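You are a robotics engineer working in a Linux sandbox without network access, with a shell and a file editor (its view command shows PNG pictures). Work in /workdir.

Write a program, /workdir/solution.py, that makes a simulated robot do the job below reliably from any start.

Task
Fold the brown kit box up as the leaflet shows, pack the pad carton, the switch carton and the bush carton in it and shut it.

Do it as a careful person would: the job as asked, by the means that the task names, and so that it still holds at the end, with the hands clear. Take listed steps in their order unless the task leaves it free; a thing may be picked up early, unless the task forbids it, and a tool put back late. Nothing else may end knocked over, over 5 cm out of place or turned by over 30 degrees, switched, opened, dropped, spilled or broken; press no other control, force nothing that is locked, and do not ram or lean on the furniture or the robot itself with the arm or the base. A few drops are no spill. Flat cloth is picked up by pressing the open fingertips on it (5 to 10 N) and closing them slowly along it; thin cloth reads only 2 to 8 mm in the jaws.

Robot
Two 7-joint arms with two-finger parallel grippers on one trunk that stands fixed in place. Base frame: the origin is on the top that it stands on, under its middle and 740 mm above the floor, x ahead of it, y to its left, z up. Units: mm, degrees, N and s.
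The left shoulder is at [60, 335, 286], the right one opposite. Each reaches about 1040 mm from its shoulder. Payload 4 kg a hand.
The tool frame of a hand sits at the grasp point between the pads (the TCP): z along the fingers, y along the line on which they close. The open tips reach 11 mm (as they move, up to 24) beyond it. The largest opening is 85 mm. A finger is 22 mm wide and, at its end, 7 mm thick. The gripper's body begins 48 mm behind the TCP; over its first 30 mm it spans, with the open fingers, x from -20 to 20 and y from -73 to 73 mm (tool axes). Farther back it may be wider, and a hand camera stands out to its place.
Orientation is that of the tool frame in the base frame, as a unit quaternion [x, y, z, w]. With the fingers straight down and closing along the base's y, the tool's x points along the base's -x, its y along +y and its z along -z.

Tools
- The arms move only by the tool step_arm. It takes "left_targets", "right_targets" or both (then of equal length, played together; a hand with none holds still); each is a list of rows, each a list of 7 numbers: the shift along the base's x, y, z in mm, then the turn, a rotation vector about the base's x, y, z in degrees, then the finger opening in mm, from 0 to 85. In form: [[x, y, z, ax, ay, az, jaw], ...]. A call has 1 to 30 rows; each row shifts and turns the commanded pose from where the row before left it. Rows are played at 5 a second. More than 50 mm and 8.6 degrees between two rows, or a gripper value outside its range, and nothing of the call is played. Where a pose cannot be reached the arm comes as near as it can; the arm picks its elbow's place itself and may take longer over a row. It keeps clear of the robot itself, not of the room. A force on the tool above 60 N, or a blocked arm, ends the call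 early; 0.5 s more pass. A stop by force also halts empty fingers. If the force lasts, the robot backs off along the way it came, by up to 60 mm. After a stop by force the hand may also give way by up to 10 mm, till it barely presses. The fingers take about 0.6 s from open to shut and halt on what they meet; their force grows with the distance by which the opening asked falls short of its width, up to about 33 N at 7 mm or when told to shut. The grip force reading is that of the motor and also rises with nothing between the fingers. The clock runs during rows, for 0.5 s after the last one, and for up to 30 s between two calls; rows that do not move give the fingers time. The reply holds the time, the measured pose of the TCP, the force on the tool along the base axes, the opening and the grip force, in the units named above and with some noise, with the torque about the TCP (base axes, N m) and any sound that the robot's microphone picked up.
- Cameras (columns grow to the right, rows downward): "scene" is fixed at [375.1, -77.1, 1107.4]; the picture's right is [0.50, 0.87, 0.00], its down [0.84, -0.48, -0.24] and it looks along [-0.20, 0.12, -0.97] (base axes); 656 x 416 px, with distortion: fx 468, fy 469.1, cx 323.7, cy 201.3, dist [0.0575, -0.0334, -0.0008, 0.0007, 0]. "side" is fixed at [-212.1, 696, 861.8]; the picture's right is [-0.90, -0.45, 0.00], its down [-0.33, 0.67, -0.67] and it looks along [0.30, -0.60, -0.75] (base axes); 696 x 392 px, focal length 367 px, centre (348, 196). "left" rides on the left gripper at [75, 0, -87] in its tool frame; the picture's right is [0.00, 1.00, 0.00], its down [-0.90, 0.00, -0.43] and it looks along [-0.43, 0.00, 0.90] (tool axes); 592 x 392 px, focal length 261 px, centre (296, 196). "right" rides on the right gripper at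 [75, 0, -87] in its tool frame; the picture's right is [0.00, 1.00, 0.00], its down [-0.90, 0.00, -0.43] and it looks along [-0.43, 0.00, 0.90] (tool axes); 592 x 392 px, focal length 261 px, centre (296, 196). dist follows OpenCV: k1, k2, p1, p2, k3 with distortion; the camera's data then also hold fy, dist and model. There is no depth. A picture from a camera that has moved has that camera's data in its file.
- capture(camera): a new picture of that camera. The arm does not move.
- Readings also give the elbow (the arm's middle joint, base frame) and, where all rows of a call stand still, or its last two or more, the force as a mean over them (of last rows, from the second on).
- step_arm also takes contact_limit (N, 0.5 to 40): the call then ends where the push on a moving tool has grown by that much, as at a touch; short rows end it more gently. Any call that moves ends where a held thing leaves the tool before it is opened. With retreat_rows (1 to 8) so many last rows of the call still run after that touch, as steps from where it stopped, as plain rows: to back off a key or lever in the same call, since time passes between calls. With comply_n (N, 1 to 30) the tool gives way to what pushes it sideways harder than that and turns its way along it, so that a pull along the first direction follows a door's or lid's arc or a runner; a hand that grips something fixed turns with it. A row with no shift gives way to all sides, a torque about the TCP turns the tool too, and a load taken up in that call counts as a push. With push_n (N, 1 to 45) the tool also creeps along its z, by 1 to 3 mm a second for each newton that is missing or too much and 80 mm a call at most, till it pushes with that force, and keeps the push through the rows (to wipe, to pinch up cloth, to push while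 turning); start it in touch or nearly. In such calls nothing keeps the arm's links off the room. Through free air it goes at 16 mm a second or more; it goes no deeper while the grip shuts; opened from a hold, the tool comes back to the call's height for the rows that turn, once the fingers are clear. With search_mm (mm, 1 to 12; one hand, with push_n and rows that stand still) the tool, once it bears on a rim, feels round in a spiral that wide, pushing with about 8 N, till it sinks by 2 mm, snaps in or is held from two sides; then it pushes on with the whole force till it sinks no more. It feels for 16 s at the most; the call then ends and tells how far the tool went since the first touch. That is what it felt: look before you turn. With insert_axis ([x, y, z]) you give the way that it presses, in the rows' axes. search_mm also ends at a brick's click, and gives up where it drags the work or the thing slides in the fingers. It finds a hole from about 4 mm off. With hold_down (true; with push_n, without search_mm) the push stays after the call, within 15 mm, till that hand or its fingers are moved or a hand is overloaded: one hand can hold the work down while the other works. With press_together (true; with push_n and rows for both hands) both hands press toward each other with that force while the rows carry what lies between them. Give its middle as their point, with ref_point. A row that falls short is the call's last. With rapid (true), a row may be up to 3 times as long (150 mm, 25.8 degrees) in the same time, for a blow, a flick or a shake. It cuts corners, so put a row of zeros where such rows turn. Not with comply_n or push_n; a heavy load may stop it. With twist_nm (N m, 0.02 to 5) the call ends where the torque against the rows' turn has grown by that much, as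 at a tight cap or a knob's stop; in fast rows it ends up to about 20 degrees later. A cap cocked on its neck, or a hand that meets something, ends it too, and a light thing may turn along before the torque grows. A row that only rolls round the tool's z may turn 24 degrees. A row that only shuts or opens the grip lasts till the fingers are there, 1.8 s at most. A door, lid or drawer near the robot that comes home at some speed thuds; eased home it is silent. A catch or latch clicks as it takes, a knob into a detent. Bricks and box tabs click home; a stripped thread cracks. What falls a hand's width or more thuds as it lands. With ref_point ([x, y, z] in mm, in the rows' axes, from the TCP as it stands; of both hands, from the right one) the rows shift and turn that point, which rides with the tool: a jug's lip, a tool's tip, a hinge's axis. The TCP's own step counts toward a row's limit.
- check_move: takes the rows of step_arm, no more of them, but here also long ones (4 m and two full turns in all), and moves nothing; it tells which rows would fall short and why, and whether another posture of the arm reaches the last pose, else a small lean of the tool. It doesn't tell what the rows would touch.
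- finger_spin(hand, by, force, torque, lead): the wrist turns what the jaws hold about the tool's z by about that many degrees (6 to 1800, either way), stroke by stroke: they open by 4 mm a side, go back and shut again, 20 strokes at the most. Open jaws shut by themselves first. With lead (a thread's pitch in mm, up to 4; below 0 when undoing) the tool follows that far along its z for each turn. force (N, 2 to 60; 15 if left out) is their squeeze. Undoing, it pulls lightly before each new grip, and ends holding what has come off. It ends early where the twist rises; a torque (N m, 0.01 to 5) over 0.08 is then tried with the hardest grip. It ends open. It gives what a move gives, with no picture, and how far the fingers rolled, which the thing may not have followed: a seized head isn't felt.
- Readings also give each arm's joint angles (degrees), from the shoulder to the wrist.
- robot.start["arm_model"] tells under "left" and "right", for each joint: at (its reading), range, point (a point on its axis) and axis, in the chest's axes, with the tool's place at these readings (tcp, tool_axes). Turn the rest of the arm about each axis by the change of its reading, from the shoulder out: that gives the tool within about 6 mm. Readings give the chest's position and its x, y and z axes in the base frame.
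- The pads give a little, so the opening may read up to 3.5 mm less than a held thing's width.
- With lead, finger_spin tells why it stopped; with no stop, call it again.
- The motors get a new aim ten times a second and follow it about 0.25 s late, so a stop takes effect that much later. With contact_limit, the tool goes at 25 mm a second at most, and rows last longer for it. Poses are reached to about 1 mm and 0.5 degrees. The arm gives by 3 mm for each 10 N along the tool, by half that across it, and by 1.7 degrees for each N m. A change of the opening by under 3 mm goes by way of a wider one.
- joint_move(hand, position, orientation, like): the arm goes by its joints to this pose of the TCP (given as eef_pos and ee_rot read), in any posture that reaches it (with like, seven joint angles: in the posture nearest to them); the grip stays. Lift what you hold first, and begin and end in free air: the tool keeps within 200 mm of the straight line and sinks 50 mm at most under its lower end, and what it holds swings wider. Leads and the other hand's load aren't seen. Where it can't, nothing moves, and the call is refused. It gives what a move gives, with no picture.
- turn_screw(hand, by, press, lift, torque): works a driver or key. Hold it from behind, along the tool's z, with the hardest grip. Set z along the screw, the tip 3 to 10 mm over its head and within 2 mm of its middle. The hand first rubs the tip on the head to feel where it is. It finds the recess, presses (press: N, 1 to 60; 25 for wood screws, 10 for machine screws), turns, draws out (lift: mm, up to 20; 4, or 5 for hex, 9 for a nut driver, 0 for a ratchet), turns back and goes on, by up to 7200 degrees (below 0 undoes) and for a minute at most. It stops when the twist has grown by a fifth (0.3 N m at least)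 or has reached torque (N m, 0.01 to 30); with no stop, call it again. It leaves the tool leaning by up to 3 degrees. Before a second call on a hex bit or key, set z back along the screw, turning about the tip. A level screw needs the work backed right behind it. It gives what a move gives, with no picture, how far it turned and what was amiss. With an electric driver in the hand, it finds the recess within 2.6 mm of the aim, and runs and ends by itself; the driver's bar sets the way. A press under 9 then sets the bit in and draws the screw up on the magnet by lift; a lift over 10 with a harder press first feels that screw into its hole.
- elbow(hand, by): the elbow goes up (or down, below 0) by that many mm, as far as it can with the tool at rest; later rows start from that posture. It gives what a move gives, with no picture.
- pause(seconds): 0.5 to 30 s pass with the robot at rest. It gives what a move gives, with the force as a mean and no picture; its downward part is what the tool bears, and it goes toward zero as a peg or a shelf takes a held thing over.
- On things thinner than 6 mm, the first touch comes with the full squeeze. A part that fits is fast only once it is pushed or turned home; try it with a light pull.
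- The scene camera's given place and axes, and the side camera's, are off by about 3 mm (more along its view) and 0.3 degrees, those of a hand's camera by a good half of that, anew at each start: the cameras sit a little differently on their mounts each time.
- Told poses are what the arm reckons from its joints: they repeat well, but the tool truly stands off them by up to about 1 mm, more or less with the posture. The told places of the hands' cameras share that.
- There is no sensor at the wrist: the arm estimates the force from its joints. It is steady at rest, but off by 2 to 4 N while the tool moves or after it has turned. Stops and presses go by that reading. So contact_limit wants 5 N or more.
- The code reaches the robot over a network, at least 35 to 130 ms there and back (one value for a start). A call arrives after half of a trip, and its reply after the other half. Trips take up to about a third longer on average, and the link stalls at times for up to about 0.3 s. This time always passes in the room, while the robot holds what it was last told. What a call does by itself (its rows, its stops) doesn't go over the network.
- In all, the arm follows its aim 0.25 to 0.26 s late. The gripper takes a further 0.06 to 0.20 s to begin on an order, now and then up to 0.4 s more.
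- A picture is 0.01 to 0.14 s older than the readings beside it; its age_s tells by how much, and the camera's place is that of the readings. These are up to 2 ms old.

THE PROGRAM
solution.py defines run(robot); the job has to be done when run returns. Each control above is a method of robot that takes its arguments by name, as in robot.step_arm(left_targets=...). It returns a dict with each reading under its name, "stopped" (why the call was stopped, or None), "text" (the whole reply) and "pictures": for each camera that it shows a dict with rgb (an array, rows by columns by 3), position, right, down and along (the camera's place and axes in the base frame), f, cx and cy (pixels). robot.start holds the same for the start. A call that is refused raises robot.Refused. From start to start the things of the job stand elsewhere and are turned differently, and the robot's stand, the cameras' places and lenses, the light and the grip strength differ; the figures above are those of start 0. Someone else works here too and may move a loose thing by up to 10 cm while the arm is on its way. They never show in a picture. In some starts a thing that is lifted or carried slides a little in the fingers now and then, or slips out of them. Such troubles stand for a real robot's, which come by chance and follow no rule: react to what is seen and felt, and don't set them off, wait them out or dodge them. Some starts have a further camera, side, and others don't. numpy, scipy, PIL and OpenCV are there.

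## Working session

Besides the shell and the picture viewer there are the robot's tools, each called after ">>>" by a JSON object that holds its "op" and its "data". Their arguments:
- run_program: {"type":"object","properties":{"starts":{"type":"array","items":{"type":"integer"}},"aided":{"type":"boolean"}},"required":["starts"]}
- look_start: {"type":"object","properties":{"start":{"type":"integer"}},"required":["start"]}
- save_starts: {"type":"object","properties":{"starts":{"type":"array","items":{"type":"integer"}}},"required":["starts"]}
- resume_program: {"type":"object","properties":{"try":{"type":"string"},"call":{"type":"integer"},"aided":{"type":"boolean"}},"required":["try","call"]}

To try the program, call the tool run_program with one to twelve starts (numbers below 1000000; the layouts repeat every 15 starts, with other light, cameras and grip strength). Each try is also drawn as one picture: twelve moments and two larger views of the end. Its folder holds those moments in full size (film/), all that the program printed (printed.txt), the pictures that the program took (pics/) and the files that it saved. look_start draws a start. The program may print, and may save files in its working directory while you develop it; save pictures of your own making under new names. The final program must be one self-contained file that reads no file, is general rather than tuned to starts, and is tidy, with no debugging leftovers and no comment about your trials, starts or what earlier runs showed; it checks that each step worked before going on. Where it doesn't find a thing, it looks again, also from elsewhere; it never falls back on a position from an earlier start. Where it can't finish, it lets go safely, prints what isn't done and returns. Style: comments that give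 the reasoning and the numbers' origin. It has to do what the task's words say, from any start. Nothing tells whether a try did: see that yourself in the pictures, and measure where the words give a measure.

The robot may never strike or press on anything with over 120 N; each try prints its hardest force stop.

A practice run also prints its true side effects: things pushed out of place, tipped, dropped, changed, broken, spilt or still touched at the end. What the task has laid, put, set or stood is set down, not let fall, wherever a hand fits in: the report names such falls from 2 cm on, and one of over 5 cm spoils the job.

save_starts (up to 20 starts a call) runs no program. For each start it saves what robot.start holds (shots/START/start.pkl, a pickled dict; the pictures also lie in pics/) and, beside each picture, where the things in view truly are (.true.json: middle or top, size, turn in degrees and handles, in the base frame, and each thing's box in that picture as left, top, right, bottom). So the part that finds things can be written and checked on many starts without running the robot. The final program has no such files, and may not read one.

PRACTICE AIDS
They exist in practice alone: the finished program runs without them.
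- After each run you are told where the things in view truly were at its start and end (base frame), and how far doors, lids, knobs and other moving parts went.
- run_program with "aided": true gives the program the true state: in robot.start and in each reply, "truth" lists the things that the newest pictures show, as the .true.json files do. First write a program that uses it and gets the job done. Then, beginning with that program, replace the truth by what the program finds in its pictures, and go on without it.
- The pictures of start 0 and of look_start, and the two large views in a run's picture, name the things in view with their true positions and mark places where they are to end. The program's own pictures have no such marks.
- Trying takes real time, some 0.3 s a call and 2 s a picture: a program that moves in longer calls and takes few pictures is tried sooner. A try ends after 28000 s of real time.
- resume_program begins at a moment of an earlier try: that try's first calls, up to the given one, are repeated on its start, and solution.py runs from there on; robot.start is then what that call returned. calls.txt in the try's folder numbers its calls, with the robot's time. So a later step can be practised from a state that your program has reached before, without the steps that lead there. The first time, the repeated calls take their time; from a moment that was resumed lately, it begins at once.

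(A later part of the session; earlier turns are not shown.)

```bash
cd /workdir && cat src/p6_work.py
```

```text
# ---------------------------------------------------------------- the handwork

class Hands(Eyes):
    """Brings the hands to their work, and the work to the hands. Poses are in the box frame."""

    holding = None  # the hand that presses the box down, the panel, which of HOLDS, and how hard

    def go(self, hand, path, **options):
        path = [self.box.pose(pose) for pose in path]
        trace = self.room.rehearse(hand, self.joints(hand), [self.told[hand]] + path)[0]
        gaps = self.room.clearance(hand, trace, np.full(len(trace), path[-1].jaw), [self.balls(OTHER[hand])], -60)
        if gaps.min() < min(0, gaps[0] - 2):
            raise Unreachable("the %s arm would touch something" % hand)
        if not self.play(hand, path, **options):
            raise Trouble("the %s hand was stopped" % hand)

    def give(self, hand, force):
        """How far beyond a pose the hand must be told to go to push with a force there."""
        turn = rz(self.box.yaw)
        return turn.T @ compliance(hand, self.joints(hand)) @ turn @ force

    def here(self, hand):
        told = self.told[hand]
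        return Pose(self.box.from_base(self.measured(hand).p), rz(-self.box.yaw) @ told.R, told.jaw)

    def insist(self, hand, pose):
        """Make up for what the arm has given way at a pose. Returns that shift."""
        short = pose.p - self.here(hand).p
        short *= min(1, 8 / max(norm(short), 1e-6))
        self.go(hand, [shifted(pose, short)])
        return short

    def still_there(self, place, *hands):
        self.see_box(*hands)
        if shift_between(place, self.box) > 25:
            raise Trouble("the box isn't where it was")

    def engage(self, job, newtons=32):
        """Set one hand to hold the box (32 N hold it against some 20 N) and bring the other
        to the start of a job."""
        place, best = self.box, None
        for plan in plans(self.room, job, place, {hand: self.joints(hand) for hand in HANDS})[:12]:
            hand, other, hold = plan.hand, OTHER[plan.hand], HOLDS[job.hold][plan.hold]
            holder, merit = self.room.rehearse(other, plan.hold_q, [place.pose(pose) for pose in hold])
            merit = min(merit, self.room.rehearse(
                hand, plan.q, [place.pose(pose) for pose in job.paths[plan.way]],
                [(arm_balls(other, holder[-1], 0.0), RADII)])[1])
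            if merit > (best[0] if best else 0):
                best = merit, plan, holder
            if merit > 0.7 * plan.merit:
                break
        if best is None:
            raise Unreachable("the arms can't reach the work")
        _, plan, holder = best
        hand, other, hold = plan.hand, OTHER[plan.hand], HOLDS[job.hold][plan.hold]
        self.note("plan", plan, best[0])  # dev
        self.withdraw(hand)
        if self.holding != (other, job.hold, plan.hold, newtons) or np.abs(holder[-1] - self.joints(other)).max() > 20:
            self.withdraw(other)
            self.make_way(hand, holder[[0, -1]])
            self.travel(other, place.pose(hold[0]), plan.hold_q, self.things())
            self.still_there(place, *HANDS)
            if job.hold != "front":
                give = self.give(other, -newtons * Z)  # an arm far off its aim counts as blocked
                self.go(other, [shifted(hold[1], 3 * Z)], mm=20)
                self.holding = other, job.hold, plan.hold, newtons
                self.go(other, [shifted(hold[1], give * min(1, 27 / norm(give)) - Z)], mm=7, rest=1)
        self.travel(hand, self.box.pose(job.paths[plan.way][0]), plan.q, self.things())
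        self.still_there(self.box, *HANDS)
        return hand, job.ways[plan.way], plan.hold

    def arrange(self, stages, elsewhere):
        """Have the box lie where a step of the first of some stages can be done, with no carton
        in the way. Returns that step."""
        for _ in range(6):
            self.see_box(*HANDS)
            jobs, angles = [], dict(self.angles)
            for stage in stages:
                jobs.append([step.job(angles, step.name, step.top) for step in stage])
                for step in stage:
                    angles.update(step.result)
            merits = [suits(self.room, job, self.box, {}, moved=False) for job in jobs[0]]
            k = int(np.argmax(merits))
            if merits[k] > 0.12 and not elsewhere:
                low = hand_balls(*jobs[0][k].stack)[..., 9:11, :].reshape(-1, 3)
                if jobs[0][k].hold:
                    self.clear_away(self.box.to_base(low[low[:, 2] < 45]), 22, [self.box])
                return stages[0][k]
            self.move_box(jobs, elsewhere)
            elsewhere = False
        raise Trouble("the box doesn't get to where the arms reach it")

    def move_box(self, jobs, elsewhere):
        """Slide the box to a better place: by a side if one stands up, else by friction."""
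        grips, dots = carry_job(self.angles), card_dots(self.angles)[::2]

        def toll(place):
            return (0.3 * len(self.in_the_way(place.to_base(dots), 35)) + ramp(footing(self.room, place), 45, -15)
                    + 20 * (elsewhere and shift_between(self.box, place) < 30)
                    + 20 * bool(grips and suits(self.room, grips, place, {}, moved=False) < 0.35))

        routes = Routes(self.room, self.angles, self.box, grips)
        goal = good_place(self.room, jobs if grips else jobs[:1], routes, bool(grips), toll)
        self.note("move", goal, routes.length(goal))  # dev
        for hand in HANDS:
            self.withdraw(hand)
        for _ in range(5):
            route = routes.to(goal)
            self.clear_away(np.vstack([place.to_base(dots) for place in route]), 20, route)
            self.carry(route, grips.ways) if grips else self.drag(route)
            if shift_between(self.box, goal) < 10:
                return
            routes = Routes(self.room, self.angles, self.box, grips)
            if np.isinf(routes.length(goal)):
                return

    def reach_along(self, route, poses):
        """Bring a hand over one of some poses with which it can go far along the box's route."""
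        place = self.box
        for count in sorted({len(route), len(route) * 2 // 3 + 1, len(route) // 3 + 1, 1})[::-1]:
            part = route[:count]
            paths = [[place.pose(shifted(pose, 65 * Z))] + [p.pose(pose) for p in [place] + part]
                     for pose in poses]
            try:
                hand, k = self.alone(paths)
            except Unreachable:
                continue
            self.still_there(place, hand)
            return hand, poses[k], part
        raise Trouble("no arm reaches the box to move it")

    def carry(self, route, grips):
        hand, grip, route = self.reach_along(route, grips)
        self.go(hand, [grip], mm=20)
        self.go(hand, [grip._replace(jaw=0)], jaw=85, rest=3)
        start = self.measured(hand)
        if self.holds(hand, CARD):
            self.play(hand, [place.pose(grip._replace(jaw=0)) for place in route], mm=14, laden=True)
            end = self.measured(hand)
            yaw = self.box.yaw + turn_between(start.R, end.R)[2]
            self.box = Place(*(end.p - rz(yaw) @ grip.p)[:2], wrap(yaw))
        self.let_go(hand, grip.jaw)
        self.see_box(hand)

    def drag(self, route):
        # The pads grip card better than the bench does. The blank's weight is centred at y = 65.
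        presses = [pressing((0, y, CARD), azimuth, tilt, flip) for y in (65, 40, 90, 10)
                   for tilt, flip in ((20, 1), (20, -1), (40, 1)) for azimuth in range(0, 360, 30)]
        hand, press, route = self.reach_along(route, presses)
        press = shifted(press, self.give(hand, -8 * Z) - Z)
        self.go(hand, [shifted(press, 10 * Z), press], mm=15)
        self.play(hand, [place.pose(press) for place in route], mm=8)
        self.withdraw(hand)
        self.box = route[-1]
        self.see_box(hand, spread=60)

    def in_the_way(self, points, gap):
        return [name for name, carton in self.cartons.items()
                if len(points) and cdist(carton_dots(carton)[:, :2], points[:, :2]).min() < gap]

    def dots_around(self, name):
        """Dots on the box and on all cartons but one."""
        cartons = {**self.cartons, **self.packed_cartons()}
        return np.vstack([self.box.to_base(card_dots(self.angles))]
                         + [carton_dots(carton) for other, carton in cartons.items() if other != name])

    def clear_away(self, points, gap, places):
        """Put the cartons aside that lie near some points, clear of the box at some places."""
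        self.see_cartons()
        for _ in range(6):
            near = self.in_the_way(points, gap)
            for name in near:
                try:
                    self.put_aside(name, places)
                    break
                except Unreachable:  # one of the others may hem it in
                    if name == near[-1]:
                        raise Trouble("the %s carton can't be put aside" % name)
            if not near:
                return

    def put_aside(self, name, places):
        carton = self.cartons[name]
        radius = np.hypot(*carton.size[:2]) / 2
        needed = np.vstack([place.to_base(card_dots(self.angles)[::3]) for place in [self.box] + places])
        spots = self.room.places(25, [0]) * [1, 1, 0]
        reaches = np.array([norm((spots - SHOULDER * MIRROR[hand])[:, :2]) for hand in HANDS]).min(0)
        slack = np.min([self.room.inside(spots) - radius - 10, self.room.gaps(spots + 70 * Z) - 80,
                        cdist(spots[:, :2], needed[:, :2]).min(1) - radius - 40,
                        cdist(spots[:, :2], self.dots_around(name)[:, :2]).min(1) - radius - 28,
                        reaches - 200, 680 - reaches], 0)
        home = places[-1].to_base(0 * Z)
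        free = self.room.gaps(np.linspace(spots, home, 12) + 70 * Z).min(0)
        cost = (norm(spots[:, :2] - carton.place[:2]) + 2 * norm(spots - home)
                - 8 * np.minimum(slack, 30) - 4 * np.minimum(free, 100))
        chosen = []
        for spot in spots[slack > 0][np.argsort(cost[slack > 0])]:
            if all(norm(spot - other) > 70 for other in chosen):
                chosen.append(spot)
        for spot in chosen[:10]:
            try:
                return self.move_carton(name, [
                    Carton(Place(*spot[:2], carton.place.yaw + turn), carton.size, 0)
                    for turn in (0, 45, -45, 90, -90, 135, -135, 180)])
            except Unreachable:
                continue
        raise Unreachable("there is no spot for the %s carton" % name)

    def move_carton(self, name, goals):
        """Pick a carton up and set it down at one of some goals."""
        seen = self.cartons[name]
        paths, ends = carton_paths(self.room, seen, goals, self.dots_around(name))
        hand, k = self.alone(paths)
        (over, at, *way, to), goal = paths[k], ends[k]
        self.note("carton", name, hand, goal)  # dev
        self.see_carton(name, hand)
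        now = self.cartons[name]
        turn = wrap(2 * (now.place.yaw - seen.place.yaw)) / 2
        if now.size != seen.size or abs(turn) > 10 or norm(np.subtract(now.place, seen.place)[:2]) > 15:
            raise Trouble("the %s carton isn't where it was" % name)
        at = now.place._replace(yaw=turn).pose(shifted(at, -seen.place.to_base(0 * Z)))
        self.play(hand, [shifted(at, 40 * Z)._replace(jaw=over.jaw)], mm=20)
        if not self.play(hand, [at._replace(jaw=over.jaw)], contact_limit=8):
            raise Trouble("the fingers don't get down beside the %s carton" % name)
        grip = max(0, at.jaw - 10)  # the full squeeze takes 7 mm
        self.play(hand, [at._replace(jaw=grip)], jaw=85, rest=3)
        arrived = self.holds(hand, at.jaw) and self.play(
            hand, [pose._replace(jaw=grip) for pose in [shifted(at, 10 * Z)] + way], mm=25, degrees=8, laden=True)
        if self.holds(hand, at.jaw):
            # Down till it stands, at the goal or wherever the way was cut short.
            self.play(hand, [shifted(self.told[hand], (to.p[2] - 3 - self.told[hand].p[2]) * Z)],
                      laden=True, contact_limit=6)
        arrived = arrived and self.holds(hand, at.jaw) and self.measured(hand).p[2] < to.p[2] + 12
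        self.resync(hand)
        self.let_go(hand, at.jaw + 7)
        if not arrived:
            self.find_carton(name)
            raise Trouble("the %s carton didn't get to its place" % name)
        self.cartons[name] = goal
        self.see_carton(name, hand)


class Packer(Hands):
    """The leaflet's steps."""

    def lift_edge(self, hand, way, name, length):
        """Raise a flat panel by friction: the fingers stand on the bench, press on its edge
        towards the crease with 14 N, and carry the edge along its arc against the crease's
        200 N mm. Returns once the edge stays clear of the bench."""
        crease = way.crease
        for newtons in (14, 14, 17, 17):
            if self.angles.get(name, 0) > 9:
                return
            self.go(hand, [way.at(length + 8, 4)], mm=25)
            bias = self.force(hand)
            self.go(hand, [way.at(length + 8, -3.5), way.at(length - 2, -3.5)], mm=5)
            for _ in range(3):
                give = self.give(hand, -newtons * crease.out - 2 * Z) - crease.out
                self.go(hand, [shifted(self.here(hand), give)], rest=1)
                if (self.force(hand) - bias) @ rz(self.box.yaw) @ crease.out > 0.8 * newtons:
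                    break
            self.note("pre", hand)  # dev
            hinge = shifted(self.here(hand), -(length + 1) * crease.out)
            self.go(hand, [shifted(hinge, length * crease.ray(a) + self.give(
                hand, 200 / length * crease.ray(a + 90) - newtons * crease.ray(a)))
                for a in np.linspace(0, 50, 7)[1:]], mm=30)
            self.go(hand, [way.at(length + 14, 45), way.at(length + 14, 60)], mm=15)
            self.gauge({name: 20}, np.arange(0, 40, 2))
        if self.angles[name] <= 9:
            raise Trouble("the %s doesn't come up from the bench" % name)

    def fold(self, step):
        name, length, rest = step.name, PANELS[step.name].length, step.result[step.name]
        hand, way, _ = self.engage(fold_job(self.angles, name, step.top))
        self.lift_edge(hand, way, name, length)
        start = min(self.angles[name], 20)
        self.go(hand, [way.at(length + 12, 40), way.against((0, 0), start, length, gap=12)], mm=20)
        over = [way.against((0, 0), a, length) for a in np.linspace(start, step.top, 15)]
        self.go(hand, over, mm=15)
        self.insist(hand, over[-1])
        self.wait(SET_TIME)
        self.note("top", hand)  # dev
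        self.angles.update(step.result)
        self.go(hand, [way.against((0, 0), a, length, gap=5) for a in np.linspace(step.top, rest - 8, 8)[1:]], mm=20)
        self.withdraw(hand)
        self.check(step)

    def fold_ear(self, step):
        name, now = step.name, self.angles[step.name]
        hand, way, _ = self.engage(ear_job(self.angles, name, step.top), 22)
        self.go(hand, [way.at(now, 14)], mm=20)
        self.go(hand, [way.at(a) for a in np.linspace(now, step.top, 12)], mm=20)
        self.wait(SET_TIME)
        self.note("top", hand)  # dev
        self.angles.update(step.result)
        self.go(hand, [way.at(a) for a in (120, 100, 75, 60)] + way.nudge() * ("front" in name), mm=18)
        self.withdraw(hand)
        self.check(step)

    def check(self, step):
        rest = step.result[step.name]
        self.gauge({step.name: rest}, np.arange(-40 if "ear" in step.name else 0, rest + 20, 2))
        if self.angles[step.name] < rest - 9:
            raise Trouble("the %s has sprung back to %d degrees" % (step.name, self.angles[step.name]))

    def roll_over(self, step):
        hand, way, _ = self.engage(roll_job(self.angles, step.name, step.top))
        path, end, out = roll_path(way), 18 * np.sign(way.lean), way.crease.out
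        if self.angles.get("front wall", 0) < 20:
            edge = Pusher(Crease("wall top", {}), way.along, way.lean, way.flip)
            self.lift_edge(hand, edge, "inner wall", 60.9 if way.along else 57.9)  # on a tab, or between them
            self.go(hand, [way.at(124, 4, along=end)], mm=20)
        else:
            self.go(hand, [way.at(85, 85, along=end), way.at(85, 45, along=end)], mm=20)
            path = path[6:]
        self.angles.update(zip(FRONT, (50, 25, 75)))  # where it springs back to unless it latches
        bias = self.force(hand)
        self.go(hand, path, mm=9)
        self.note("over", hand)  # dev
        self.latch(hand, way, bias)
        self.angles.update(step.result)
        self.see_box(*HANDS)

    def latch(self, hand, way, bias):
        """The tabs are over their slots only while the inner wall lies flat against the ears.
        The lower finger draws it there with 12 N, twice what the creases take and well short
        of what drags the box, and the upper finger presses the wall top down."""
        def draw(pose_at, newtons):
            nonlocal pull
            for _ in range(4):
                self.go(hand, [pose_at(pull)], mm=5, rest=2)
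                short = newtons + (self.force(hand) - bias) @ rz(self.box.yaw) @ out
                if abs(short) < 2:
                    break
                pull = min(pull + np.clip(short * soft, -4, 4), 12)

        end, out, clicks = 18 * np.sign(way.lean), way.crease.out, self.clicks
        soft = self.give(hand, out) @ out + 0.2  # mm a newton, the fingers' give included
        pull = 12 * soft - 7.5
        self.go(hand, [way.at(-17, 28, -1, end), way.at(-7, 22, -1, end), way.at(pull - 2, 15, -1, end)], mm=5)
        draw(lambda pull: way.at(pull, 8, -1, end), 13)
        self.note("pull", hand, pull)  # dev
        self.go(hand, [way.at(pull, 64 - 92 * abs(sin(way.lean)), -1, end), way.astride(pull, 64, 0)], mm=6, jaw=10)
        for newtons in (11, 14, 17):
            draw(lambda pull: way.astride(pull, 64, 13), newtons)
            self.note("draw", hand, pull)  # dev
            rest = self.force(hand)[2]  # dev
            press = shifted(way.astride(pull + 1.5, 53, 13), self.give(hand, -(23 + newtons) * Z))
            self.go(hand, [way.astride(pull, 58, 13), press], mm=4, rest=2)
            self.note("press", hand)  # dev
            if self.clicks > clicks:  # that comes at 80 degrees; 42 N press the wall top square
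                self.angles.update(dict.fromkeys(FRONT, 90))
                more = np.clip(42 - self.force(hand)[2] + bias[2], 0, 16)
                self.play(hand, [self.box.pose(shifted(press, self.give(hand, -more * Z)))], mm=3, rest=4)
                self.note("more", hand, more, rest, bias[2])  # dev
                break
        self.go(hand, [way.astride(-8, 66, 13), way.astride(-20, 72, 0)])
        self.withdraw(hand)
        if self.clicks == clicks:
            raise Trouble("the tabs haven't clicked home")

    def raise_back(self, step):
        """The lid is first carried up by its flap. That holds it straight, so that the back
        wall's crease is the one to yield; it then stays the softer of the two."""
        hand, way, _ = self.engage(raise_job(self.angles, step.name, step.top))
        start = self.angles.get("back wall", 0)
        if start < 15:
            self.go(hand, [way.round_flap(start, 95, 50)], mm=20)
            self.go(hand, [way.round_flap(start, 95, 0)], rest=2)
            up = [way.round_flap(a, 95 + a / 4, 0) for a in range(18, 73, 6)]
            self.go(hand, up, mm=25)
            self.wait(SET_TIME)
            self.go(hand, up[:0:-1], mm=30)
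            self.go(hand, [way.round_flap(24, 101, 50)], rest=2)
            self.go(hand, [way.round_flap(24, 101, 50, 60)], mm=20)
            self.gauge({"back wall": 24}, np.arange(0, 50))
            start = self.angles["back wall"]
            if start < 15:
                raise Trouble("the lid has sunk back")
        self.go(hand, [shifted(way.behind(start, 30), 85 * Z), way.behind(start, 30)], mm=25, degrees=8, jaw=30)
        self.go(hand, [way.behind(a) for a in np.linspace(start, step.top + 9, 12)], mm=25)
        self.wait(SET_TIME)
        self.note("top", hand)  # dev
        self.go(hand, [way.behind(a, 8) for a in np.linspace(95, 28, 10)]
                + [way.behind(28, 35), shifted(way.behind(28, 35), 80 * Z)], mm=25)
        self.gauge(step.result, np.arange(0, 70))
        if self.angles["back wall"] < 28:
            raise Trouble("the back wall hasn't come up")

    def pack(self, step):
        name = step.name
        for hand in HANDS:
            self.withdraw(hand)
        self.see_box(*HANDS)
        self.see_cartons()
        for again in (False, True):
            slot = self.box.to_base((SLOTS[name], 3, 0))
            try:
                self.move_carton(name, [Carton(Place(*slot[:2], self.box.yaw + turn), self.cartons[name].size, CARD)
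                                        for turn in (90, -90)])
                break
            except Unreachable:
                if again:
                    raise
                self.put_aside(name, [self.box])  # where it can be taken another way
        carton = self.cartons[name]
        corners = self.box.from_base(carton.place.to_base(oblong(*carton.size[:2])))
        if (np.abs(corners[:, :2]) > (84, 66)).any():  # the wings and the flap need the rest
            raise Trouble("the %s carton doesn't lie clear inside the box" % name)
        del self.cartons[name]
        self.packed[name] = carton._replace(place=Place(*corners.mean(0)[:2], carton.place.yaw - self.box.yaw))

    def shut(self, step):
        rear, way, k = self.engage(shut_job(self.angles, step.name, step.top))
        front, tucker, start = OTHER[rear], TUCKERS[k], lid_slope(self.angles)

        def on_flap(lid, flap, gap=0):
            slope = 90 - lid
            return tucker.at(*((-173.4, 52.9) + link(163, slope) + link(27, slope - flap)
                               + link(CARD / 2 + gap, slope - flap + 90)))

        # The front hand keeps the box from sliding till the lid is pressed more down than forward.
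        self.go(front, [tucker.at(20, 36), tucker.at(2, 36)], mm=20)
        self.go(rear, [way.behind(start, 30)] + way.swing(start), mm=20)
        self.go(rear, [way.on_lid(45, 105), way.on_lid(55, 84)], mm=8)
        self.note("wings", rear)  # dev
        self.go(rear, [way.on_lid(55, 80, 85), way.on_lid(66, 76, 85), way.on_lid(66, 81, 85)], mm=8)
        self.note("stop", rear)  # dev
        # At 97 degrees the flap's edge just clears the front wall.
        self.go(front, [tucker.at(50, 36), tucker.at(50, 110), on_flap(66, 58, 10)], mm=20)
        self.go(rear, [way.on_lid(66, 83, 85)])
        self.go(front, [on_flap(66, flap) for flap in np.linspace(60, 109, 7)])
        short = self.insist(front, on_flap(66, 109))
        self.note("flap", front)  # dev
        self.go(rear, [way.on_lid(71, 81, 85)], mm=4)
        self.go(front, [shifted(on_flap(lid, 109), short) for lid in (70, 74, 77.5)], mm=6)
        self.note("down", front)  # dev
        self.go(rear, [way.on_lid(79, 78, 85)], mm=4)
        self.note("in", rear)  # dev
        self.go(front, [shifted(on_flap(77.5, 109), -25 * Y)], mm=6)
        self.go(rear, [way.on_lid(step.top + 1.5, 76, 85)], mm=4)
        self.wait(SET_TIME)
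        self.note("shut", rear)  # dev
        self.go(rear, [shifted(way.on_lid(90, 70, 85), 10 * Z), shifted(way.on_lid(90, 60, 85), 90 * Z)], mm=15)
        self.go(front, [tucker.at(40, 130)], mm=20)
        self.angles.update(step.result)
        self.gauge({"lid": 91}, np.arange(40, 97))
        if self.angles["lid"] < 87:
            raise Trouble("the lid stands open")

    def work(self):
        """Go through the stages. A step that fails is begun again from a fresh look."""
        doers = {fold_job: self.fold, ear_job: self.fold_ear, roll_job: self.roll_over,
                 raise_job: self.raise_back, pack_job: self.pack, shut_job: self.shut}
        failures, elsewhere = 0, False
        while self.stages:
            try:
                step = self.arrange(self.stages, elsewhere)
                self.note("step", step.name)  # dev
                doers[step.job](step)
            except Trouble as why:
                failures, elsewhere = failures + 1, isinstance(why, Unreachable)
                if failures > 6:
                    raise
                print("Trying again, as %s." % why)
                self.note("retry", why)  # dev
                self.hands_off()
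                continue
            failures, elsewhere = 0, False
            self.room.barred = {hand: [] for hand in HANDS}
            self.stages[0].remove(step)
            self.stages = [stage for stage in self.stages if stage]
```

```bash
cd /workdir && cat src/p4b_plan.py; cat prim.py e.py
```

```text
# ---------------------------------------------------------------- planning

Plan = namedtuple("Plan", "merit hand way q hold hold_q")


def plans(room, job, place, now=None, enough=1.0, cache=None):
    """Ways to share a job out between the arms with the box at a place, the best first.
    Of equally good ones, those that move the joints least from where they are now are liked."""
    def effort(hand, q):
        return 0 * q[..., 0] if now is None else swing(q, now[hand]) / 700

    found, cache = [], {} if cache is None else cache
    for hand in HANDS:
        other = OTHER[hand]
        work = room.options(hand, place.pose(job.stack))
        work = work._replace(merit=np.minimum(work.merit, job.merit[work.path]))
        if not (work.merit > 0).any():
            continue
        if job.hold is None:
            found.append((work.merit.max(), Plan(work.merit.max(), hand, *[None] * 4)))
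            continue
        if (other, job.hold) not in cache:
            holds = room.options(other, place.pose(HOLD_STACKS[job.hold]))
            backed = (room.inside(place.to_base(HOLD_STACKS[job.hold].p[1, holds.path])) - 15) / 25
            holds = holds._replace(merit=np.minimum(holds.merit, backed))
            cache[other, job.hold] = holds, arm_balls(other, holds.q[-1], 0.0)
        holds, hold_balls = cache[other, job.hold]
        hold_merit = np.minimum(holds.merit, job.hold_merit[holds.path])
        cost = effort(hand, work.q[0]) + 0.15 * work.path / len(job.ways)
        best = 0.0
        for k in np.argsort(cost - work.merit)[:12]:
            usable = np.nonzero(hold_merit > max(best - 0.2, 0))[0]
            if not len(usable) or work.merit[k] < best - 0.2 or (now is None and best >= enough):
                break
            balls = arm_balls(hand, work.q[:, k], job.stack.jaw[:, work.path[k]])
            gap = (to_balls(hold_balls[usable], balls.reshape(-1, 3), np.tile(RADII, len(balls)))
                   - RADII).min(1)
            merit = np.minimum(np.minimum(hold_merit[usable], work.merit[k]), (gap - 8) / 34)
            liking = merit - cost[k] - effort(other, holds.q[1, usable])
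            i = usable[liking.argmax()]
            best = max(best, merit[liking.argmax()])
            found.append((liking.max(), Plan(merit[liking.argmax()], hand, work.path[k], work.q[0, k],
                                             holds.path[i], holds.q[0, i])))
        if now is None and best >= enough:
            break
    return [plan for _, plan in sorted(found, key=lambda f: -f[0]) if plan.merit > 0]


def footing(room, place):
    """How well the bench bears the box's middle strip, on which the hands press and over which
    its weight lies."""
    return room.inside(place.to_base(oblong(120, 280))).min()


def suits(room, job, place, cache, moved=True):
    """The merit of a place for a job. Where the box already lies, a near thing will do."""
    card, gap = (job.card, 6) if moved else (job.raised, -3)
    if footing(room, place) < gap - (6 if job.hold in (None, "front") else 20):
        return 0.0
    if room.gaps(place.to_base(card)).min() < gap:
        return 0.0
    return max([plan.merit for plan in plans(room, job, place, enough=0.6, cache=cache)], default=0.0)


def shift_between(a, b):
    """How far the box's corners go from one place to the other."""
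    return np.hypot(b.x - a.x, b.y - a.y) + 2.2 * abs(wrap(b.yaw - a.yaw))


class Routes:
    """The shortest ways by which the box can slide from where it lies to all other places,
    turned if there are grips on it. Flat card may lie under the robot's feet, and is soon drawn out from there."""

    def __init__(self, room, angles, start, grips):
        dots = card_dots(angles)[::4]
        yaws = start.yaw - room.bench.yaw + np.arange(0, 360, 10 if grips else 360)
        places = np.vstack([start, room.places(20, yaws)])
        leeway = norm(self.corner(places) - self.corner(start)) / 4  # none is asked of the start
        borne = room.inside(lay(oblong(120, 280), places)).min(1)
        kept = (borne >= np.minimum(-30, borne[0] + leeway - 3)) & (norm(places[:, :2]) < 850)
        places, points = places[kept], lay(dots, places[kept])
        gap = room.gaps(points, stand=dots[:, 2] > 8).min(1)
        if grips:  # the hand needs room too
            hands = np.min([room.gaps(lay(grips.stack.p[1, :12], places) + z * Z) for z in (70, 150)], 0)
            gap = np.minimum(gap, hands.max(1) - 60)
        kept = gap >= np.minimum(14, gap[0] + leeway[kept] - 3)
        self.places, toll = places[kept], 1 + (room.gaps(points[kept]) < 0).sum(1) / 10
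        self.tree = cKDTree(self.corner(self.places))
        steps = self.tree.sparse_distance_matrix(self.tree, 38, output_type="coo_matrix")
        self.cost, self.before = dijkstra(steps.multiply(toll).tocsr(), indices=0, return_predecessors=True)

    @staticmethod
    def corner(places):
        """Places as points whose distances tell how far the box's corners move."""
        x, y, yaw = np.transpose(places)
        return np.stack([x, y, 130 * cos(yaw), 130 * sin(yaw)], -1)

    def length(self, goal):
        off, k = self.tree.query(self.corner(goal))
        return self.cost[k] if off < 25 else np.inf

    def to(self, goal):
        """The places after the start up to a goal."""
        route, k = [goal], self.before[self.tree.query(self.corner(goal))[1]]
        while k > 0:
            route.append(Place(*self.places[k]))
            k = self.before[k]
        return route[::2][::-1]


def good_place(room, stages, routes, turning, toll):
    """The place for the box where most of the coming jobs can be done without moving it again.
    A sample of the bench is tried, the denser the nearer, and then the best ones' neighbours."""
    def worth(place):
        count, sure, cache = 0.0, 1.0, {}
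        for jobs in stages:
            merits = sorted((suits(room, job, place, cache) for job in jobs), reverse=True)
            effort.extend(merits)
            for ease in ramp(np.array(merits), 0.1, 0.6) ** 0.5:
                sure *= 0.75 + 0.25 * ease if count else ease ** 2  # a nudge may mend one lack
                count += sure * ease
            if sure < 0.45:
                break
        return count - routes.length(place) / 130 - toll(place) if count > 0.2 else -np.inf

    tried, effort = {}, []
    order = routes.cost * np.random.default_rng(0).random(len(routes.cost)) ** 0.4
    for k in np.argsort(order)[:np.isfinite(order).sum()]:
        tried[Place(*routes.places[k])] = worth(Place(*routes.places[k]))
        if np.count_nonzero(effort) > 250:
            break
    for step in (20, 14, 8):
        for best in sorted(tried, key=tried.get)[-2:]:
            for move in np.vstack([np.eye(3), -np.eye(3)]) * [step, step, 0.4 * step * turning]:
                place = Place(*(best + move).round(3))
                tried[place] = tried[place] if place in tried else worth(place)
    if not np.isfinite(max(tried.values())):
        raise Trouble("there is no place where the arms reach the box")
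    return max(tried, key=tried.get)


Carton = namedtuple("Carton", "place size z")  # size as it lies: length, width, height


def carton_dots(carton):
    length, width, height = carton.size
    dots = grid(np.linspace(-length / 2, length / 2, 9), np.linspace(-width / 2, width / 2, 7),
                [carton.z + height / 2, carton.z + height])
    return carton.place.to_base(dots)


def carton_grips(carton, others, spare):
    """The grips on a carton (its frame) for which the fingers, opened by so much more than
    its width, have room among other things. The upright ones come first."""
    found = {}
    for tilt, turn in itertools.product((0, 12, -12, 24, -24, 36, -36), (0, 180, 90, 270)):
        width = carton.size[1 if turn % 180 == 0 else 0]
        height = max(4, carton.size[2] - 24) + 11 * abs(sin(tilt))
        grip = tip_at(height * Z, rz(turn) @ ry(tilt) @ facing(-Z, X), width)
        p, axes, _ = carton.place.pose(shifted(grip, carton.z * Z))
        if width < 75 and (to_balls(hand_balls(p, axes, min(85, width + spare)), others, 0) - RADII[9:]).min() > -2:
            found[tilt, turn] = grip
    return found


def carton_route(room, carton, goal, dots):
    """Twelve points for a carton's underside, from over where it lies to over a goal: above the
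    bench, well away from the robot's stand, and no higher than the dots underneath demand."""
    a, b = (np.array([*c.place[:2], 0.0]) for c in (carton, goal))
    radius, t = np.hypot(*carton.size[:2]) / 2, np.linspace(0, 1, 12)[:, None]
    bends = grid(*[np.arange(-240, 241, 40)] * 2, [0])
    routes = a + (b - a) * t + 4 * t * (1 - t) * bends[:, None]
    below = cdist(routes.reshape(-1, 3)[:, :2], dots[:, :2]) < radius + 12 + norm(b - a) / 15
    routes[..., 2] = (below * dots[:, 2]).max(1).reshape(-1, 12) + 14
    gap = np.min([room.gaps(routes + z * Z) for z in (15, 70)], 0)[:, 1:-1]
    edge = room.inside(routes)[:, 1:-1].min(1)
    cost = (norm(bends) + 2 * np.maximum(0, 140 - gap).mean(1) + 3 * np.maximum(0, 70 - edge)
            + 5 * routes[..., 2].mean(1))
    cost[(gap.min(1) < radius + 5) | (edge < 20)] = np.inf
    return routes[cost.argmin()] if np.isfinite(cost.min()) else None


def carton_paths(room, carton, goals, dots):
    """Hand paths (base frame) that take a carton to one of some goals: over it, at it, along a
    route and at the goal. With each path goes its goal."""
    found, picks = [], carton_grips(carton, dots, 14)
    for goal in goals:
        route, puts = carton_route(room, carton, goal, dots), carton_grips(goal, dots, 6)
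        if route is None:
            continue
        t = np.linspace(0, 1, len(route))
        yaws = carton.place.yaw + wrap(goal.place.yaw - carton.place.yaw) * t
        # Close by its column an arm can only reach with the hand leaning outward.
        middle = route[len(route) // 2]
        lean_axis = unit(np.cross(Z, middle - SHOULDER * [1, np.sign(middle[1]), 1]))
        for key, lean in itertools.product(picks.keys() & puts.keys(), (0, 25)):
            grip, leans = picks[key], lean * np.minimum(1, 3 * np.minimum(t, 1 - t))
            turns = [about(lean_axis, a) @ rz(yaw) for a, yaw in zip(leans, yaws)]
            at, to = (c.place.pose(shifted(grip, c.z * Z)) for c in (carton, goal))
            way = [Pose(point + 45 * sin(a) * Z + turn @ grip.p, turn @ grip.R, grip.jaw)
                   for point, turn, a in zip(route, turns, leans)]
            over = shifted(at, 75 * Z)._replace(jaw=min(85, grip.jaw + 18))
            found.append((abs(key[0]) + lean + abs(yaws[-1] - yaws[0]) / 20, [over, at, *way, to], goal))
    found.sort(key=lambda f: f[0] + 2 * goals.index(f[2]))
    return [f[1] for f in found], [f[2] for f in found]


def best_arm(room, paths, now):
    """An arm for one of some paths (base frame; the earlier, the better liked): the hand, the
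    path's number and the postures along it. None if no arm can play any."""
    chances = []
    for hand in HANDS if paths else ():
        found = room.options(hand, stacked(paths))
        cost = swing(found.q[0], now[hand]) / 700 + 0.4 * found.path / len(paths)
        chances += [(merit - c, c, hand, k, q) for merit, c, k, q in zip(found.merit, cost, found.path, found.q[0])]
    best, liking = None, -np.inf
    for hope, cost, hand, k, q in sorted(chances, key=lambda chance: -chance[0])[:40]:
        if hope < liking + 0.05:
            break
        trace, merit = room.rehearse(hand, q, paths[k])
        if merit > 0.05 and merit - cost > liking:
            best, liking = (hand, k, trace), merit - cost
    return best


# ---------------------------------------------------------------- development harness
import pickle,time,traceback
LOG=open('log.txt','w'); REC=[]; MAXFAIL=2
def log(*a,**k): print(*a,file=LOG,**k); LOG.flush()
short=lambda k:''.join(w[:2] for w in k.split())
ints=lambda p:[int(round(float(x))) for x in p]
class Spy:
    def __init__(s,robot): s.r=robot; s.start=robot.start; s.Refused=robot.Refused; s.th={}; s.fresh=set(); s.n=0; s.shot={}; s.take(robot.start); s.start=dict(robot.start); s.fix()
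    def fix(s):
        if s.start['time_s']>3:
            s.start['pictures']={}
            for c in('scene','side','left','right'):
                try: s.start['pictures'].update(s.capture(camera=c)['pictures'])
                except s.Refused: pass
    def take(s,r):
        t=r.get('truth') or []
        if isinstance(t,dict): t=t['things']
        for x in t: k=x['name'].replace('brown kit box ','').replace('lid wing','wing').replace('lid flap','flap'); s.th[k]=x; s.fresh.add(k)
    def __getattr__(s,name):
        def call(**k):
            s.n+=1; r=getattr(s.r,name)(**k)
            if name=='capture':
                s.take(r); p=dict(r['pictures'][k['camera']]); p['rgb']=cv2.imencode('.png',p['rgb'])[1]; s.shot[k['camera']]=p
            else:
                s.fresh=set(); s.shot={}
                ex=[l.replace('the force on the tool','')[11:70] for l in r['text'].split('\n') if ('heard' in l or 'out of reach' in l or 'stopped' in l) and 'as much as was' not in l and not ('left the tool' in l and 'move_carton' not in str(traceback.extract_stack()))]
                if ex: log(' {#%d'%s.n,*ex,'}',end='')
            return r
        return call
class W(Packer):
    USE=False  # take the truth instead of what is seen
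    last={}
    def record(s,kind,args):
        s.views(*HANDS,*s.fixed); r=s.robot
        REC.append(dict(kind=kind,args=args,n=r.n,reply={k:v for k,v in s.reply.items() if k not in('pictures','text','truth')},pics=r.shot,box=s.box and tuple(s.box),angles=dict(s.angles),
            cartons={k:(tuple(c.place),c.size,c.z) for k,c in {**s.cartons,**s.packed_cartons()}.items()},th=dict(r.th),fresh=set(r.fresh)))
    def resumed(s):
        s.room=Room(*map(Place._make,ROOMS[LAYOUT][1]))
        for h in HANDS: s.withdraw(h)
        T.see_box(s); T.see_cartons(s,CARTONS); s.angles=a=s.true_angles()
        for n,c in list(s.cartons.items()):
            p=s.box.from_base([*c.place[:2],0])
            if np.abs(p).max()<85: s.packed[n]=s.cartons.pop(n)._replace(place=Place(*p[:2],c.place.yaw-s.box.yaw))
        done=lambda t:t.name in s.packed if t.name in SLOTS else a.get(t.name,0)>t.result[t.name]-9
        s.stages=[g for g in([t for t in g if not done(t)] for g in s.stages) if g]
    def true_angles(s): return {k:v['now'] for k,v in s.robot.th.items() if 'now' in v and k in PANELS}
    def changes(s):
        ch={k:v for k,v in s.true_angles().items() if abs(v-s.last.get(k,0))>2 and v>-20}; s.last.update(ch); b=s.robot.th.get('brown kit box')
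        if ch: log(' ->',' '.join(f"{short(k)}={v:.0f}" for k,v in ch.items()),end='')
        if b and b['tilt']>2: log(' TILT',b['tilt'],end='')
    def note(s,tag,*a):
        if tag=='step': return log('\n#%d t%.0f'%(s.robot.n,s.reply['time_s']),short(a[0]),ints(s.box),end=' ')
        if tag=='plan': return log(a[0].hand[0]+str(a[0].way),'h%d'%a[0].hold,'%.1f'%a[1],end='')
        if tag=='move': return log('\n#%d MOVE'%s.robot.n,ints(s.box),ints(a[0]),end='')
        if tag=='carton': return log(' C',a[0],a[1][0],ints(a[2].place),end='')
        if tag=='refused': return log(' REFUSED',a[0],ints(s.joints(a[0])),ints(a[1]),ints(s.joints(OTHER[a[0]])),end='')
        if tag=='hop': return np.abs(s.joints(a[0])-a[1]).max()>28 and log(' HOPOFF',a[0],ints(a[1]),ints(s.joints(a[0])),ints(s.joints(OTHER[a[0]])),end='')
        if tag=='retry':
            s.last['fails']=s.last.get('fails',0)+1; log('\n#%d RETRY'%s.robot.n,a[0],end='')
            if s.last['fails']>MAXFAIL: raise Trouble('enough')
            return
        h=a[0]; B=rz(s.box.yaw)
        if tag=='pre': return
        log(' |',tag,*ints(a[1:]),'F%s'%str(ints(B.T@s.force(h))).replace(' ',''),end='')
        if s.robot.th:
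            s.record('note',(tag,h)) if tag in('top',) else s.views(h); s.changes(); b=s.robot.th['brown kit box']; new=Place(*b['centre'][:2],b['yaw'])
            if shift_between(new,s.box)>9: log(' (at',ints([*s.box.from_base(b['centre'])[:2],new.yaw-s.box.yaw]),')',end='')
class T(W):
    def survey(s):
        s.record('start',()); v=s.views
        if s.reply['time_s']>5: return s.resumed()
        def views(*c):
            s.views=v; s.record('round',()); s.views=views; return v(*c)
        s.views=views; s.look_round(); s.views=v
        b=s.robot.th['brown kit box']['centre']; s.room=Room(*map(Place._make,min(ROOMS,key=lambda r:np.hypot(r[0][0]-b[0],r[0][1]-b[1]))[1])); s.see_box(); s.see_cartons(CARTONS)
    def see_box(s,*hands,spread=0):
        s.record('box',(hands,spread)); b=s.robot.th['brown kit box']
        if 'brown kit box' in s.robot.fresh:
            new=Place(*b['centre'][:2],b['yaw'])
            if s.box and shift_between(new,s.box)>4: log(' (box',ints(np.subtract(new,s.box)),')',end='')
            s.box=new
        s.changes()
    def gauge(s,e,c):
        s.see_box(); REC[-1].update(kind='gauge',args=(dict(e),c)); s.angles.update(e); s.angles.update({k:v for k,v in s.true_angles().items() if k in e and k in s.robot.fresh}); s.changes()
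    def see_cartons(s,names=None):
        s.record('cartons',())
        for n in names or list(s.cartons):
            t=s.robot.th[n+' carton']; new=Place(*t['centre'][:2],t['yaw'])
            if names or n+' carton' in s.robot.fresh:
                if n in s.cartons and norm(np.subtract(new,s.cartons[n].place)[:2])>3 or t['tilt']>3: log(' (%s'%n,ints(np.subtract(new,s.cartons[n].place)),t['centre'][2],t['tilt'],')',end='')
                s.cartons[n]=Carton(new,CARTONS[n].size,0 if t['centre'][2]<CARTONS[n].size[2]/2+2 else 3)
    def see_carton(s,n,h): s.see_cartons(); REC[-1].update(kind='carton',args=(n,h))
    def find_carton(s,n): s.see_cartons(); REC[-1].update(kind='find',args=(n,))
def harness(robot,cls):
    d=cls(Spy(robot))
    try: d.survey(); d.work(); log('\nDONE t%.0f'%d.reply['time_s'])
    except Exception as e: log('\nFAILED',traceback.format_exc()[-700:] if not isinstance(e,Trouble) else e)
    finally: pickle.dump(REC,open('rec.pkl','wb'))
ROOMS=[([52.0, 162.0], [[-85.0, 155.0, 89.6], [-135.0, 97.5, 80.6]]), ([284.0, 333.0], [[310.0, 185.0, -134.9], [435.0, 195.0, -146.9]]), ([145.0, -140.0], [[-85.0, -150.0, 89.9], [-135.0, -165.0, 101.9]]), ([223.0, 270.0], [[235.0, 115.0, -135.0], [307.5, 135.0, -135.0]]), ([264.0, 379.0], [[300.0, 185.0, -135.1], [427.5, 202.5, -147.3]]), ([260.0, 400.0], [[305.0, 185.0, -135.3], [330.0, 157.5, -131.7]]), ([269.0, 377.0], [[305.0, 180.0, -135.3], [330.0, 142.5, -147.3]]), ([300.0, 343.0], [[305.0, 190.0, -135.0], [427.5, 187.5, -126.0]]), ([190.0, 145.0], [[-35.0, 185.0, 90.0], [-75.0, 105.0, 90.0]]), ([203.0, 127.0], [[-30.0, 210.0, 89.4], [-90.0, 165.0, 90.0]]), ([55.0, 159.0], [[-80.0, 200.0, 90.0], [-150.0, 105.0, 99.0]]), ([314.0, 388.0], [[310.0, 180.0, -134.7], [435.0, 165.0, -132.1]]), ([102.0, 167.0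], [[-30.0, 195.0, 90.1], [-112.5, 270.0, 96.1]]), ([206.0, 135.0], [[-35.0, 195.0, 89.3], [-127.5, 120.0, 101.9]]), ([259.0, 337.0], [[310.0, 190.0, -135.1], [360.0, 120.0, -150.1]])]
LAYOUT=0
def run(robot): harness(robot,T)
```

```bash
cd /workdir && cat tmp/p3.py; echo ------; cat tmp/p1.py; echo -----; cat tmp/p2.py; echo -----; cat rv.py ov.py ed.py; echo; cat mock.py; ls runs | tail -20
```

```text
from rv import *
from multiprocessing import Pool
ROOMS=json.load(open('/workdir/tmp/rooms.json'))
def f(a):
    run,cams=a; out=[]; last=None; M=Mounts(cams); t0=time.time(); pre=[]; E={}; Q=lambda q:'%d/%.2f'%q; I=lambda p:str(np.round(p).astype(int).tolist()).replace(' ','')
    D=lambda a,b:np.r_[a[0]-b[0],a[1]-b[1],wrap(a[2]-b[2])]
    for r in recs(run):
        if r['kind'] in('start','round'): pre+=list(rviews(r,HANDS if pre else cams).values()); continue
        if r['angles'].get('lid'): break
        V=[M.correct(v) for v in rviews(r,cams).values()]; A=r['angles']; P=tplace(r)
        if pre:
            V=pre[:len(cams)+2]+V; pre=[]; RM=ROOMS[str(int(run.split('start')[1])%15)]
            M.fit([s for v in V for s in box_sightings(v,P,{})],P)
            if not os.environ.get('S'): continue
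            l,ql=find_leaflet(V); b,qb=find_bench(V,l); room=Room(b,l); x,qx=find_blank(V,room); x=M.fit([s for v in V for s in box_sightings(v,x,{})],x); V=[M.correct(v) for v in V]
            out+=[I(D(l,RM[1])),Q(ql),I(D(b,RM[0])),Q(qb),I(D(x,P)),Q(qx)]
            for n in CARTONS: c,q=find_carton(V,n,room.places(12,np.arange(0,360,20))); out+=[n,I(D(c,tplace(r,n+' carton'))),Q(q)]
            out+=[round(time.time()-t0),'\n   ']
        elif r['kind']=='box' and r['n']!=last: last=r['n']; M.fit([s for v in V for s in box_sightings(v,P,A,firm_panels(A))],P)
        elif r['kind'] in('carton','cartons','find'):
            for n in r['args'][:1] or r['cartons']:
                if n+' carton' not in r['fresh']: continue
                p,size,z=r['cartons'][n]; top=P.from_base([*p[:2],size[2]+z]); S=carton_sightings([v for v in V for e in [P.from_base(v.position)] if card_depth(e,unit(top-e)[None],frames(A))[0]>norm(top-e)],n,(*size[:2],size[2]+z)); T=tplace(r,n+' carton'); c=track(S,Place(*p),10,35); q=quality(S,c,2.5)
                if norm(D(c,T)[:2])>5 or not is_seen(S,c) and q[0]>=16: out+=['!'+n,r['n'],I(D(c,T)),Q(q),Q(quality(S,T,3)),is_seen(S,c)]
                if is_seen(S,c): E.setdefault((r['kind'],n),[]).append([norm(D(c,T)[:2]),abs(wrap(2*D(c,T)[2])/2),*q,r['n']])
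    for k,e in E.items(): e=np.array(e); out+=[k[0][-1]+k[1],len(e),'%.1f/%.1f a%.0f n%d q%.2f#%d;'%(np.median(e[:,0]),e[:,0].max(),e[:,1].max(),e[:,2].min(),e[:,3].min(),e[e[:,0].argmax(),4])]
    print(run,len(cams),*out,flush=True)
Pool(2).map(f,[(r,c) for r in sys.argv[1:] for c in(('scene','left','right'),)],1)
------
from rv import *
from multiprocessing import Pool
def firm(angles):
    return [n for n in PANELS if not (('ear' in n and angles.get(n,0)) or (n in LID and angles.get('back wall',0)) or (n in FRONT and 0<angles.get('inner wall',0)<90))]
def f(a):
    run,cams=a; rng=np.random.default_rng(0)
    E=[]; t0=time.time(); last=None; M=Mounts(cams); R=recs(run); pre=[]
    for r in R:
        if r['kind'] in('start','round'): pre+=list(rviews(r,HANDS).values()); continue
        if r['kind']!='box' or r['n']==last or r['angles'].get('lid'): continue
        last=r['n']; V=[M.correct(v) for v in pre[:4]+list(rviews(r,cams).values())]; pre=[]; T=tplace(r); P=Place(*(np.array(T)+rng.normal(0,[2.5,2.5,.8])))
        S=[s for v in V for s in box_sightings(v,P,r['angles'],firm(r['angles']))]
        x=M.fit(S,settle(S,P,4,2,150)); q=quality(S[::2],x,2.5)
        E.append([x[0]-T[0],x[1]-T[1],wrap(x[2]-T[2]),*q,r['n'],np.sqrt(M.spread[0,0]+M.spread[1,1])])
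    e=np.array(E); d=norm(e[:,:2]); np.set_printoptions(suppress=True)
    print(run,len(cams),round(time.time()-t0),'med',np.median(e[:,[0,1,2,3,4,6]],0).round(1),'first',d[:4].round(1),'err',np.percentile(d,[50,90,100]).round(1),'yaw',np.percentile(abs(e[:,2]),[90,100]).round(1),'qmin',e[:,4].min().round(2),e[:,3].min(),'worst',e[d.argmax(),5],flush=True)
Pool(2).map(f,[(r,c) for r in sys.argv[1:] for c in(('scene','left','right'),('scene','side','left','right'))])
-----
from rv import *
from multiprocessing import Pool
def f(a):
    run,cams=a; out=[]; last=None; M=Mounts(cams); t0=time.time()
    for r in recs(run):
        if r['kind'] not in('box','gauge') or r['n']==last and r['kind']=='box': continue
        last=r['n']; V=[M.correct(v) for v in rviews(r,cams).values()]; P=tplace(r); A=dict(r['angles'])
        name=list(r['args'][0])[0] if r['kind']=='gauge' else 'flap' 
        if name=='lid' or A.get('lid'): break
        P=M.fit([s for v in V for s in box_sightings(v,P,A,firm_panels(A,[name]))],P)
        if r['kind']=='gauge':
            C=r['args'][1]; tot=crease_scores([M.correct(v) for v in V],Room(*map(Place._make,json.load(open("tmp/rooms.json"))[str(int(run.split("start")[1])%15)])),P,A,[{name:c} for c in C]); k=tot.argmax(); ta=tangles(r); t=ta[name]+(ta.get('wall top',0) if name=='inner wall' else 0)
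            second=tot[np.abs(C-C[k])>10].max()
            if abs(C[k]-t)>2.5 or tot[k]-second<9: out.append(f"{''.join(w[:2] for w in name.split())}{t:.0f}:{C[k]-t:+.0f}({tot[k]:.0f}/{second:.0f})"+(f"#{r['n']}" if abs(C[k]-t)>4 else ''))
    print(run,len(cams),round(time.time()-t0),*out,flush=True)
Pool(2).map(f,[(r,c) for r in sys.argv[1:] for c in(('scene','left','right'),)],1)
-----
# recorded perception calls
from pv import *
def recs(run):
    return pickle.load(open(glob.glob(f'/workdir/runs/{run}/rec.pkl')[0],'rb'))
def rviews(r,cams=None):
    b=robot_balls(r['reply']); V={}
    for k,p in r['pics'].items():
        if cams is None or k in cams: p=dict(p); p['rgb']=cv2.imdecode(p['rgb'],1); V[k]=View(k,p,b); V[k].pic=p
    return V
def tplace(r,n='brown kit box'): t=r['th'][n]; return Place(*t['centre'][:2],t['yaw'])
def tangles(r): return {k:v['now'] for k,v in r['th'].items() if 'now' in v and k in PANELS}
if __name__=='__main__':
    R=recs(sys.argv[1]); ims=[]; k=float(sys.argv[3])
    for a in sys.argv[4:]:
        n,cams=a.split(':'); r=min(R,key=lambda r:abs(r['n']-int(n)))
        for c in cams.split(','):
            if c in r['pics']: im=cv2.resize(cv2.imdecode(r['pics'][c]['rgb'],1)[...,::-1],None,fx=k,fy=k,interpolation=cv2.INTER_AREA); cv2.putText(im,f"{r['n']} {c}",(3,14),0,.5,(255,0,255),1); ims.append(im)
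    sheet(ims,int(sys.argv[2]),'/workdir/tmp/a.jpg')
# overlay: ov.py scale run:n:cam,cam[:name=angle] ...
from rv import *
ims=[];k=float(sys.argv[1])
for a in sys.argv[2:]:
    run,n,cams,*ex=a.split(':'); R=recs(run); r=min(R,key=lambda r:abs(r['n']-int(n))); V=rviews(r); M=Mounts(list(V)); P=tplace(r); A={**r['angles'],**tangles(r)}
    P=M.fit([s for v in V.values() for s in box_sightings(v,P,A)],P)
    for e in ex: A[e.split('=')[0]]=float(e.split('=')[1])
    for c in cams.split(','):
        v=M.correct(V[c]); im=cv2.resize(canvas(v),None,fx=k,fy=k,interpolation=cv2.INTER_CUBIC)
        for s,col in zip(box_sightings(v,P,A),((0,0,255),(0,255,0))):
            for x,y in (v.pixels(P.to_base(s.points))+.5)*k-.5:
                if abs(x)<3e3 and abs(y)<3e3: cv2.circle(im,(int(x),int(y)),1,col,-1)
        ims.append(im)
sheet(ims,min(len(ims),3 if k<.9 else 2),'tmp/a.jpg')
import sys
def sub(f,a,b,n=1):
    f='/workdir/'+f; s=open(f).read(); assert s.count(a)>=1,('missing',a[:60]); assert n==0 or s.count(a)==n,('count',s.count(a),a[:60]); open(f,'w').write(s.replace(a,b))
def between(f,a,b,new):
    f='/workdir/'+f; s=open(f).read(); i=s.index(a); j=s.index(b,i) if b else len(s); open(f,'w').write(s[:i]+new+s[j:])

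# offline kinematic run of the whole logic with ideal perception
from pv import *
ROOMS=json.load(open('/workdir/tmp/rooms.json'))
class Fake:
    class Refused(Exception): pass
    def __init__(s,i):
        s.start=pickle.load(open(f'/workdir/shots/{i}/start.pkl','rb')); s.q={h:np.array(s.start[h+'_joint angles']) for h in HANDS}
        s.jaw={h:85. for h in HANDS}; s.t=0; s.calls=0; s.room=Room(*map(Place._make,ROOMS[str(i%15)])); s.warn=[]; s.tag=''
    def rep(s):
        s.calls+=1; r={'time_s':s.t,'stopped':None,'text':''}
        for h in HANDS:
            _,_,p,R=forward(h,s.q[h]); r.update({h+'_eef_pos':p,h+'_ee_rot':Rotation.from_matrix(R).as_quat(),h+'_width':s.jaw[h],h+'_joint angles':s.q[h],h+'_wrist_force':np.zeros(3)})
        return r
    def check(s,h,tr,kind,miss=0):
        o=[(arm_balls(OTHER[h],s.q[OTHER[h]],s.jaw[OTHER[h]]),RADII)]
        g=s.room.clearance(h,tr,np.full(len(tr),s.jaw[h])).min(); g2=s.room.clearance(h,tr,np.full(len(tr),s.jaw[h]),o).min(); j=joint_room(tr).min()
        if g2<3 or j<2 or miss>2:
            import traceback; fr=[f for f in traceback.extract_stack() if 'src/' in f.filename and f.name not in('go','play','hop','travel')][-1]
            s.warn.append(f'{fr.name}:{fr.lineno} {kind} room{g:.0f} arm{g2:.0f} j{j:.0f} miss{miss:.0f} q6 {np.abs(tr[:,5]).min():.0f}')
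    def pause(s,seconds): s.t+=seconds; return s.rep()
    def step_arm(s,left_targets=None,right_targets=None,**k):
        h='left' if left_targets else 'right'; rows=left_targets or right_targets; assert len(rows)<=30
        _,_,p,R=forward(h,s.q[h]); P=[]
        for r in rows:
            assert norm(np.array(r[:3]))<=50 and norm(np.array(r[3:6]))<=8.6,r
            p=p+r[:3]; R=about(r[3:6],1)@R; P.append(Pose(p,R,r[6]))
        tr,miss=follow(h,[s.q[h]],P+P[-1:]*2); s.q[h]=tr[-1,0]; s.jaw[h]=rows[-1][6]; s.t+=.2*len(rows)+.65; s.check(h,tr[:,0],'rows',miss[0])
        return s.rep()
    def joint_move(s,hand,position,orientation,like):
        s.check(hand,np.linspace(s.q[hand],like,10),'hop'); s.q[hand]=np.array(like); s.t+=2.3; return s.rep()
class M(Packer):
    def survey(s,i):
        s.room=s.robot.room; th=truth(i); b=th['brown kit box']; s.box=Place(*b['centre'][:2],b['yaw']); s.t0=time.process_time(); s.look_round()
        for n in CARTONS: t=th[n+' carton']; s.cartons[n]=Carton(Place(*t['centre'][:2],t['yaw']),CARTONS[n].size,0)
    def see_box(s,*a,**k): pass
    def views(s,*a): return []
    def gauge(s,e,c): s.angles.update(e)
    def see_cartons(s): pass
    def see_carton(s,*a): pass
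    def holds(s,*a): return True
    def note(s,tag,*a):
        if tag=='press': s.clicks+=2
        for w in s.robot.warn: print('   !',w)
        s.robot.warn=[]
        r=lambda p:[int(x) for x in p]
        if tag=='step': print(f'[{s.robot.t:.0f}s cpu{time.process_time()-s.t0:.0f}]' if a[0]=='E N D' else '|',''.join(w[:2] for w in a[0].split()),end=' ')
        if tag=='plan': print(a[0].hand[0]+str(a[0].way),'%.1f'%a[1],end=' ')
        if tag=='move': print('\n MOVE',r(s.box),r(a[0]),int(a[1]),end=' ')
        if tag=='carton': print('C',a[0],a[1][0],r(a[2].place),end=' ')
        sys.stdout.flush()
if __name__=='__main__':
  for i in map(int,sys.argv[1:]):
    print('\n=====',i); m=M(Fake(i)); m.survey(i)
    try: m.work(); m.note('step','E N D'); print(m.robot.calls,'calls')
    except Trouble as e: print('FAILED',e)
027_start19
028_start19
029_start19
030_start19
031_start19
032_start19
033_start19
034_start0
034_start11
034_start9
035_start0
035_start11
035_start9
036_start0
036_start11
036_start9
037_start0
037_start1
037_start11
037_start9
```

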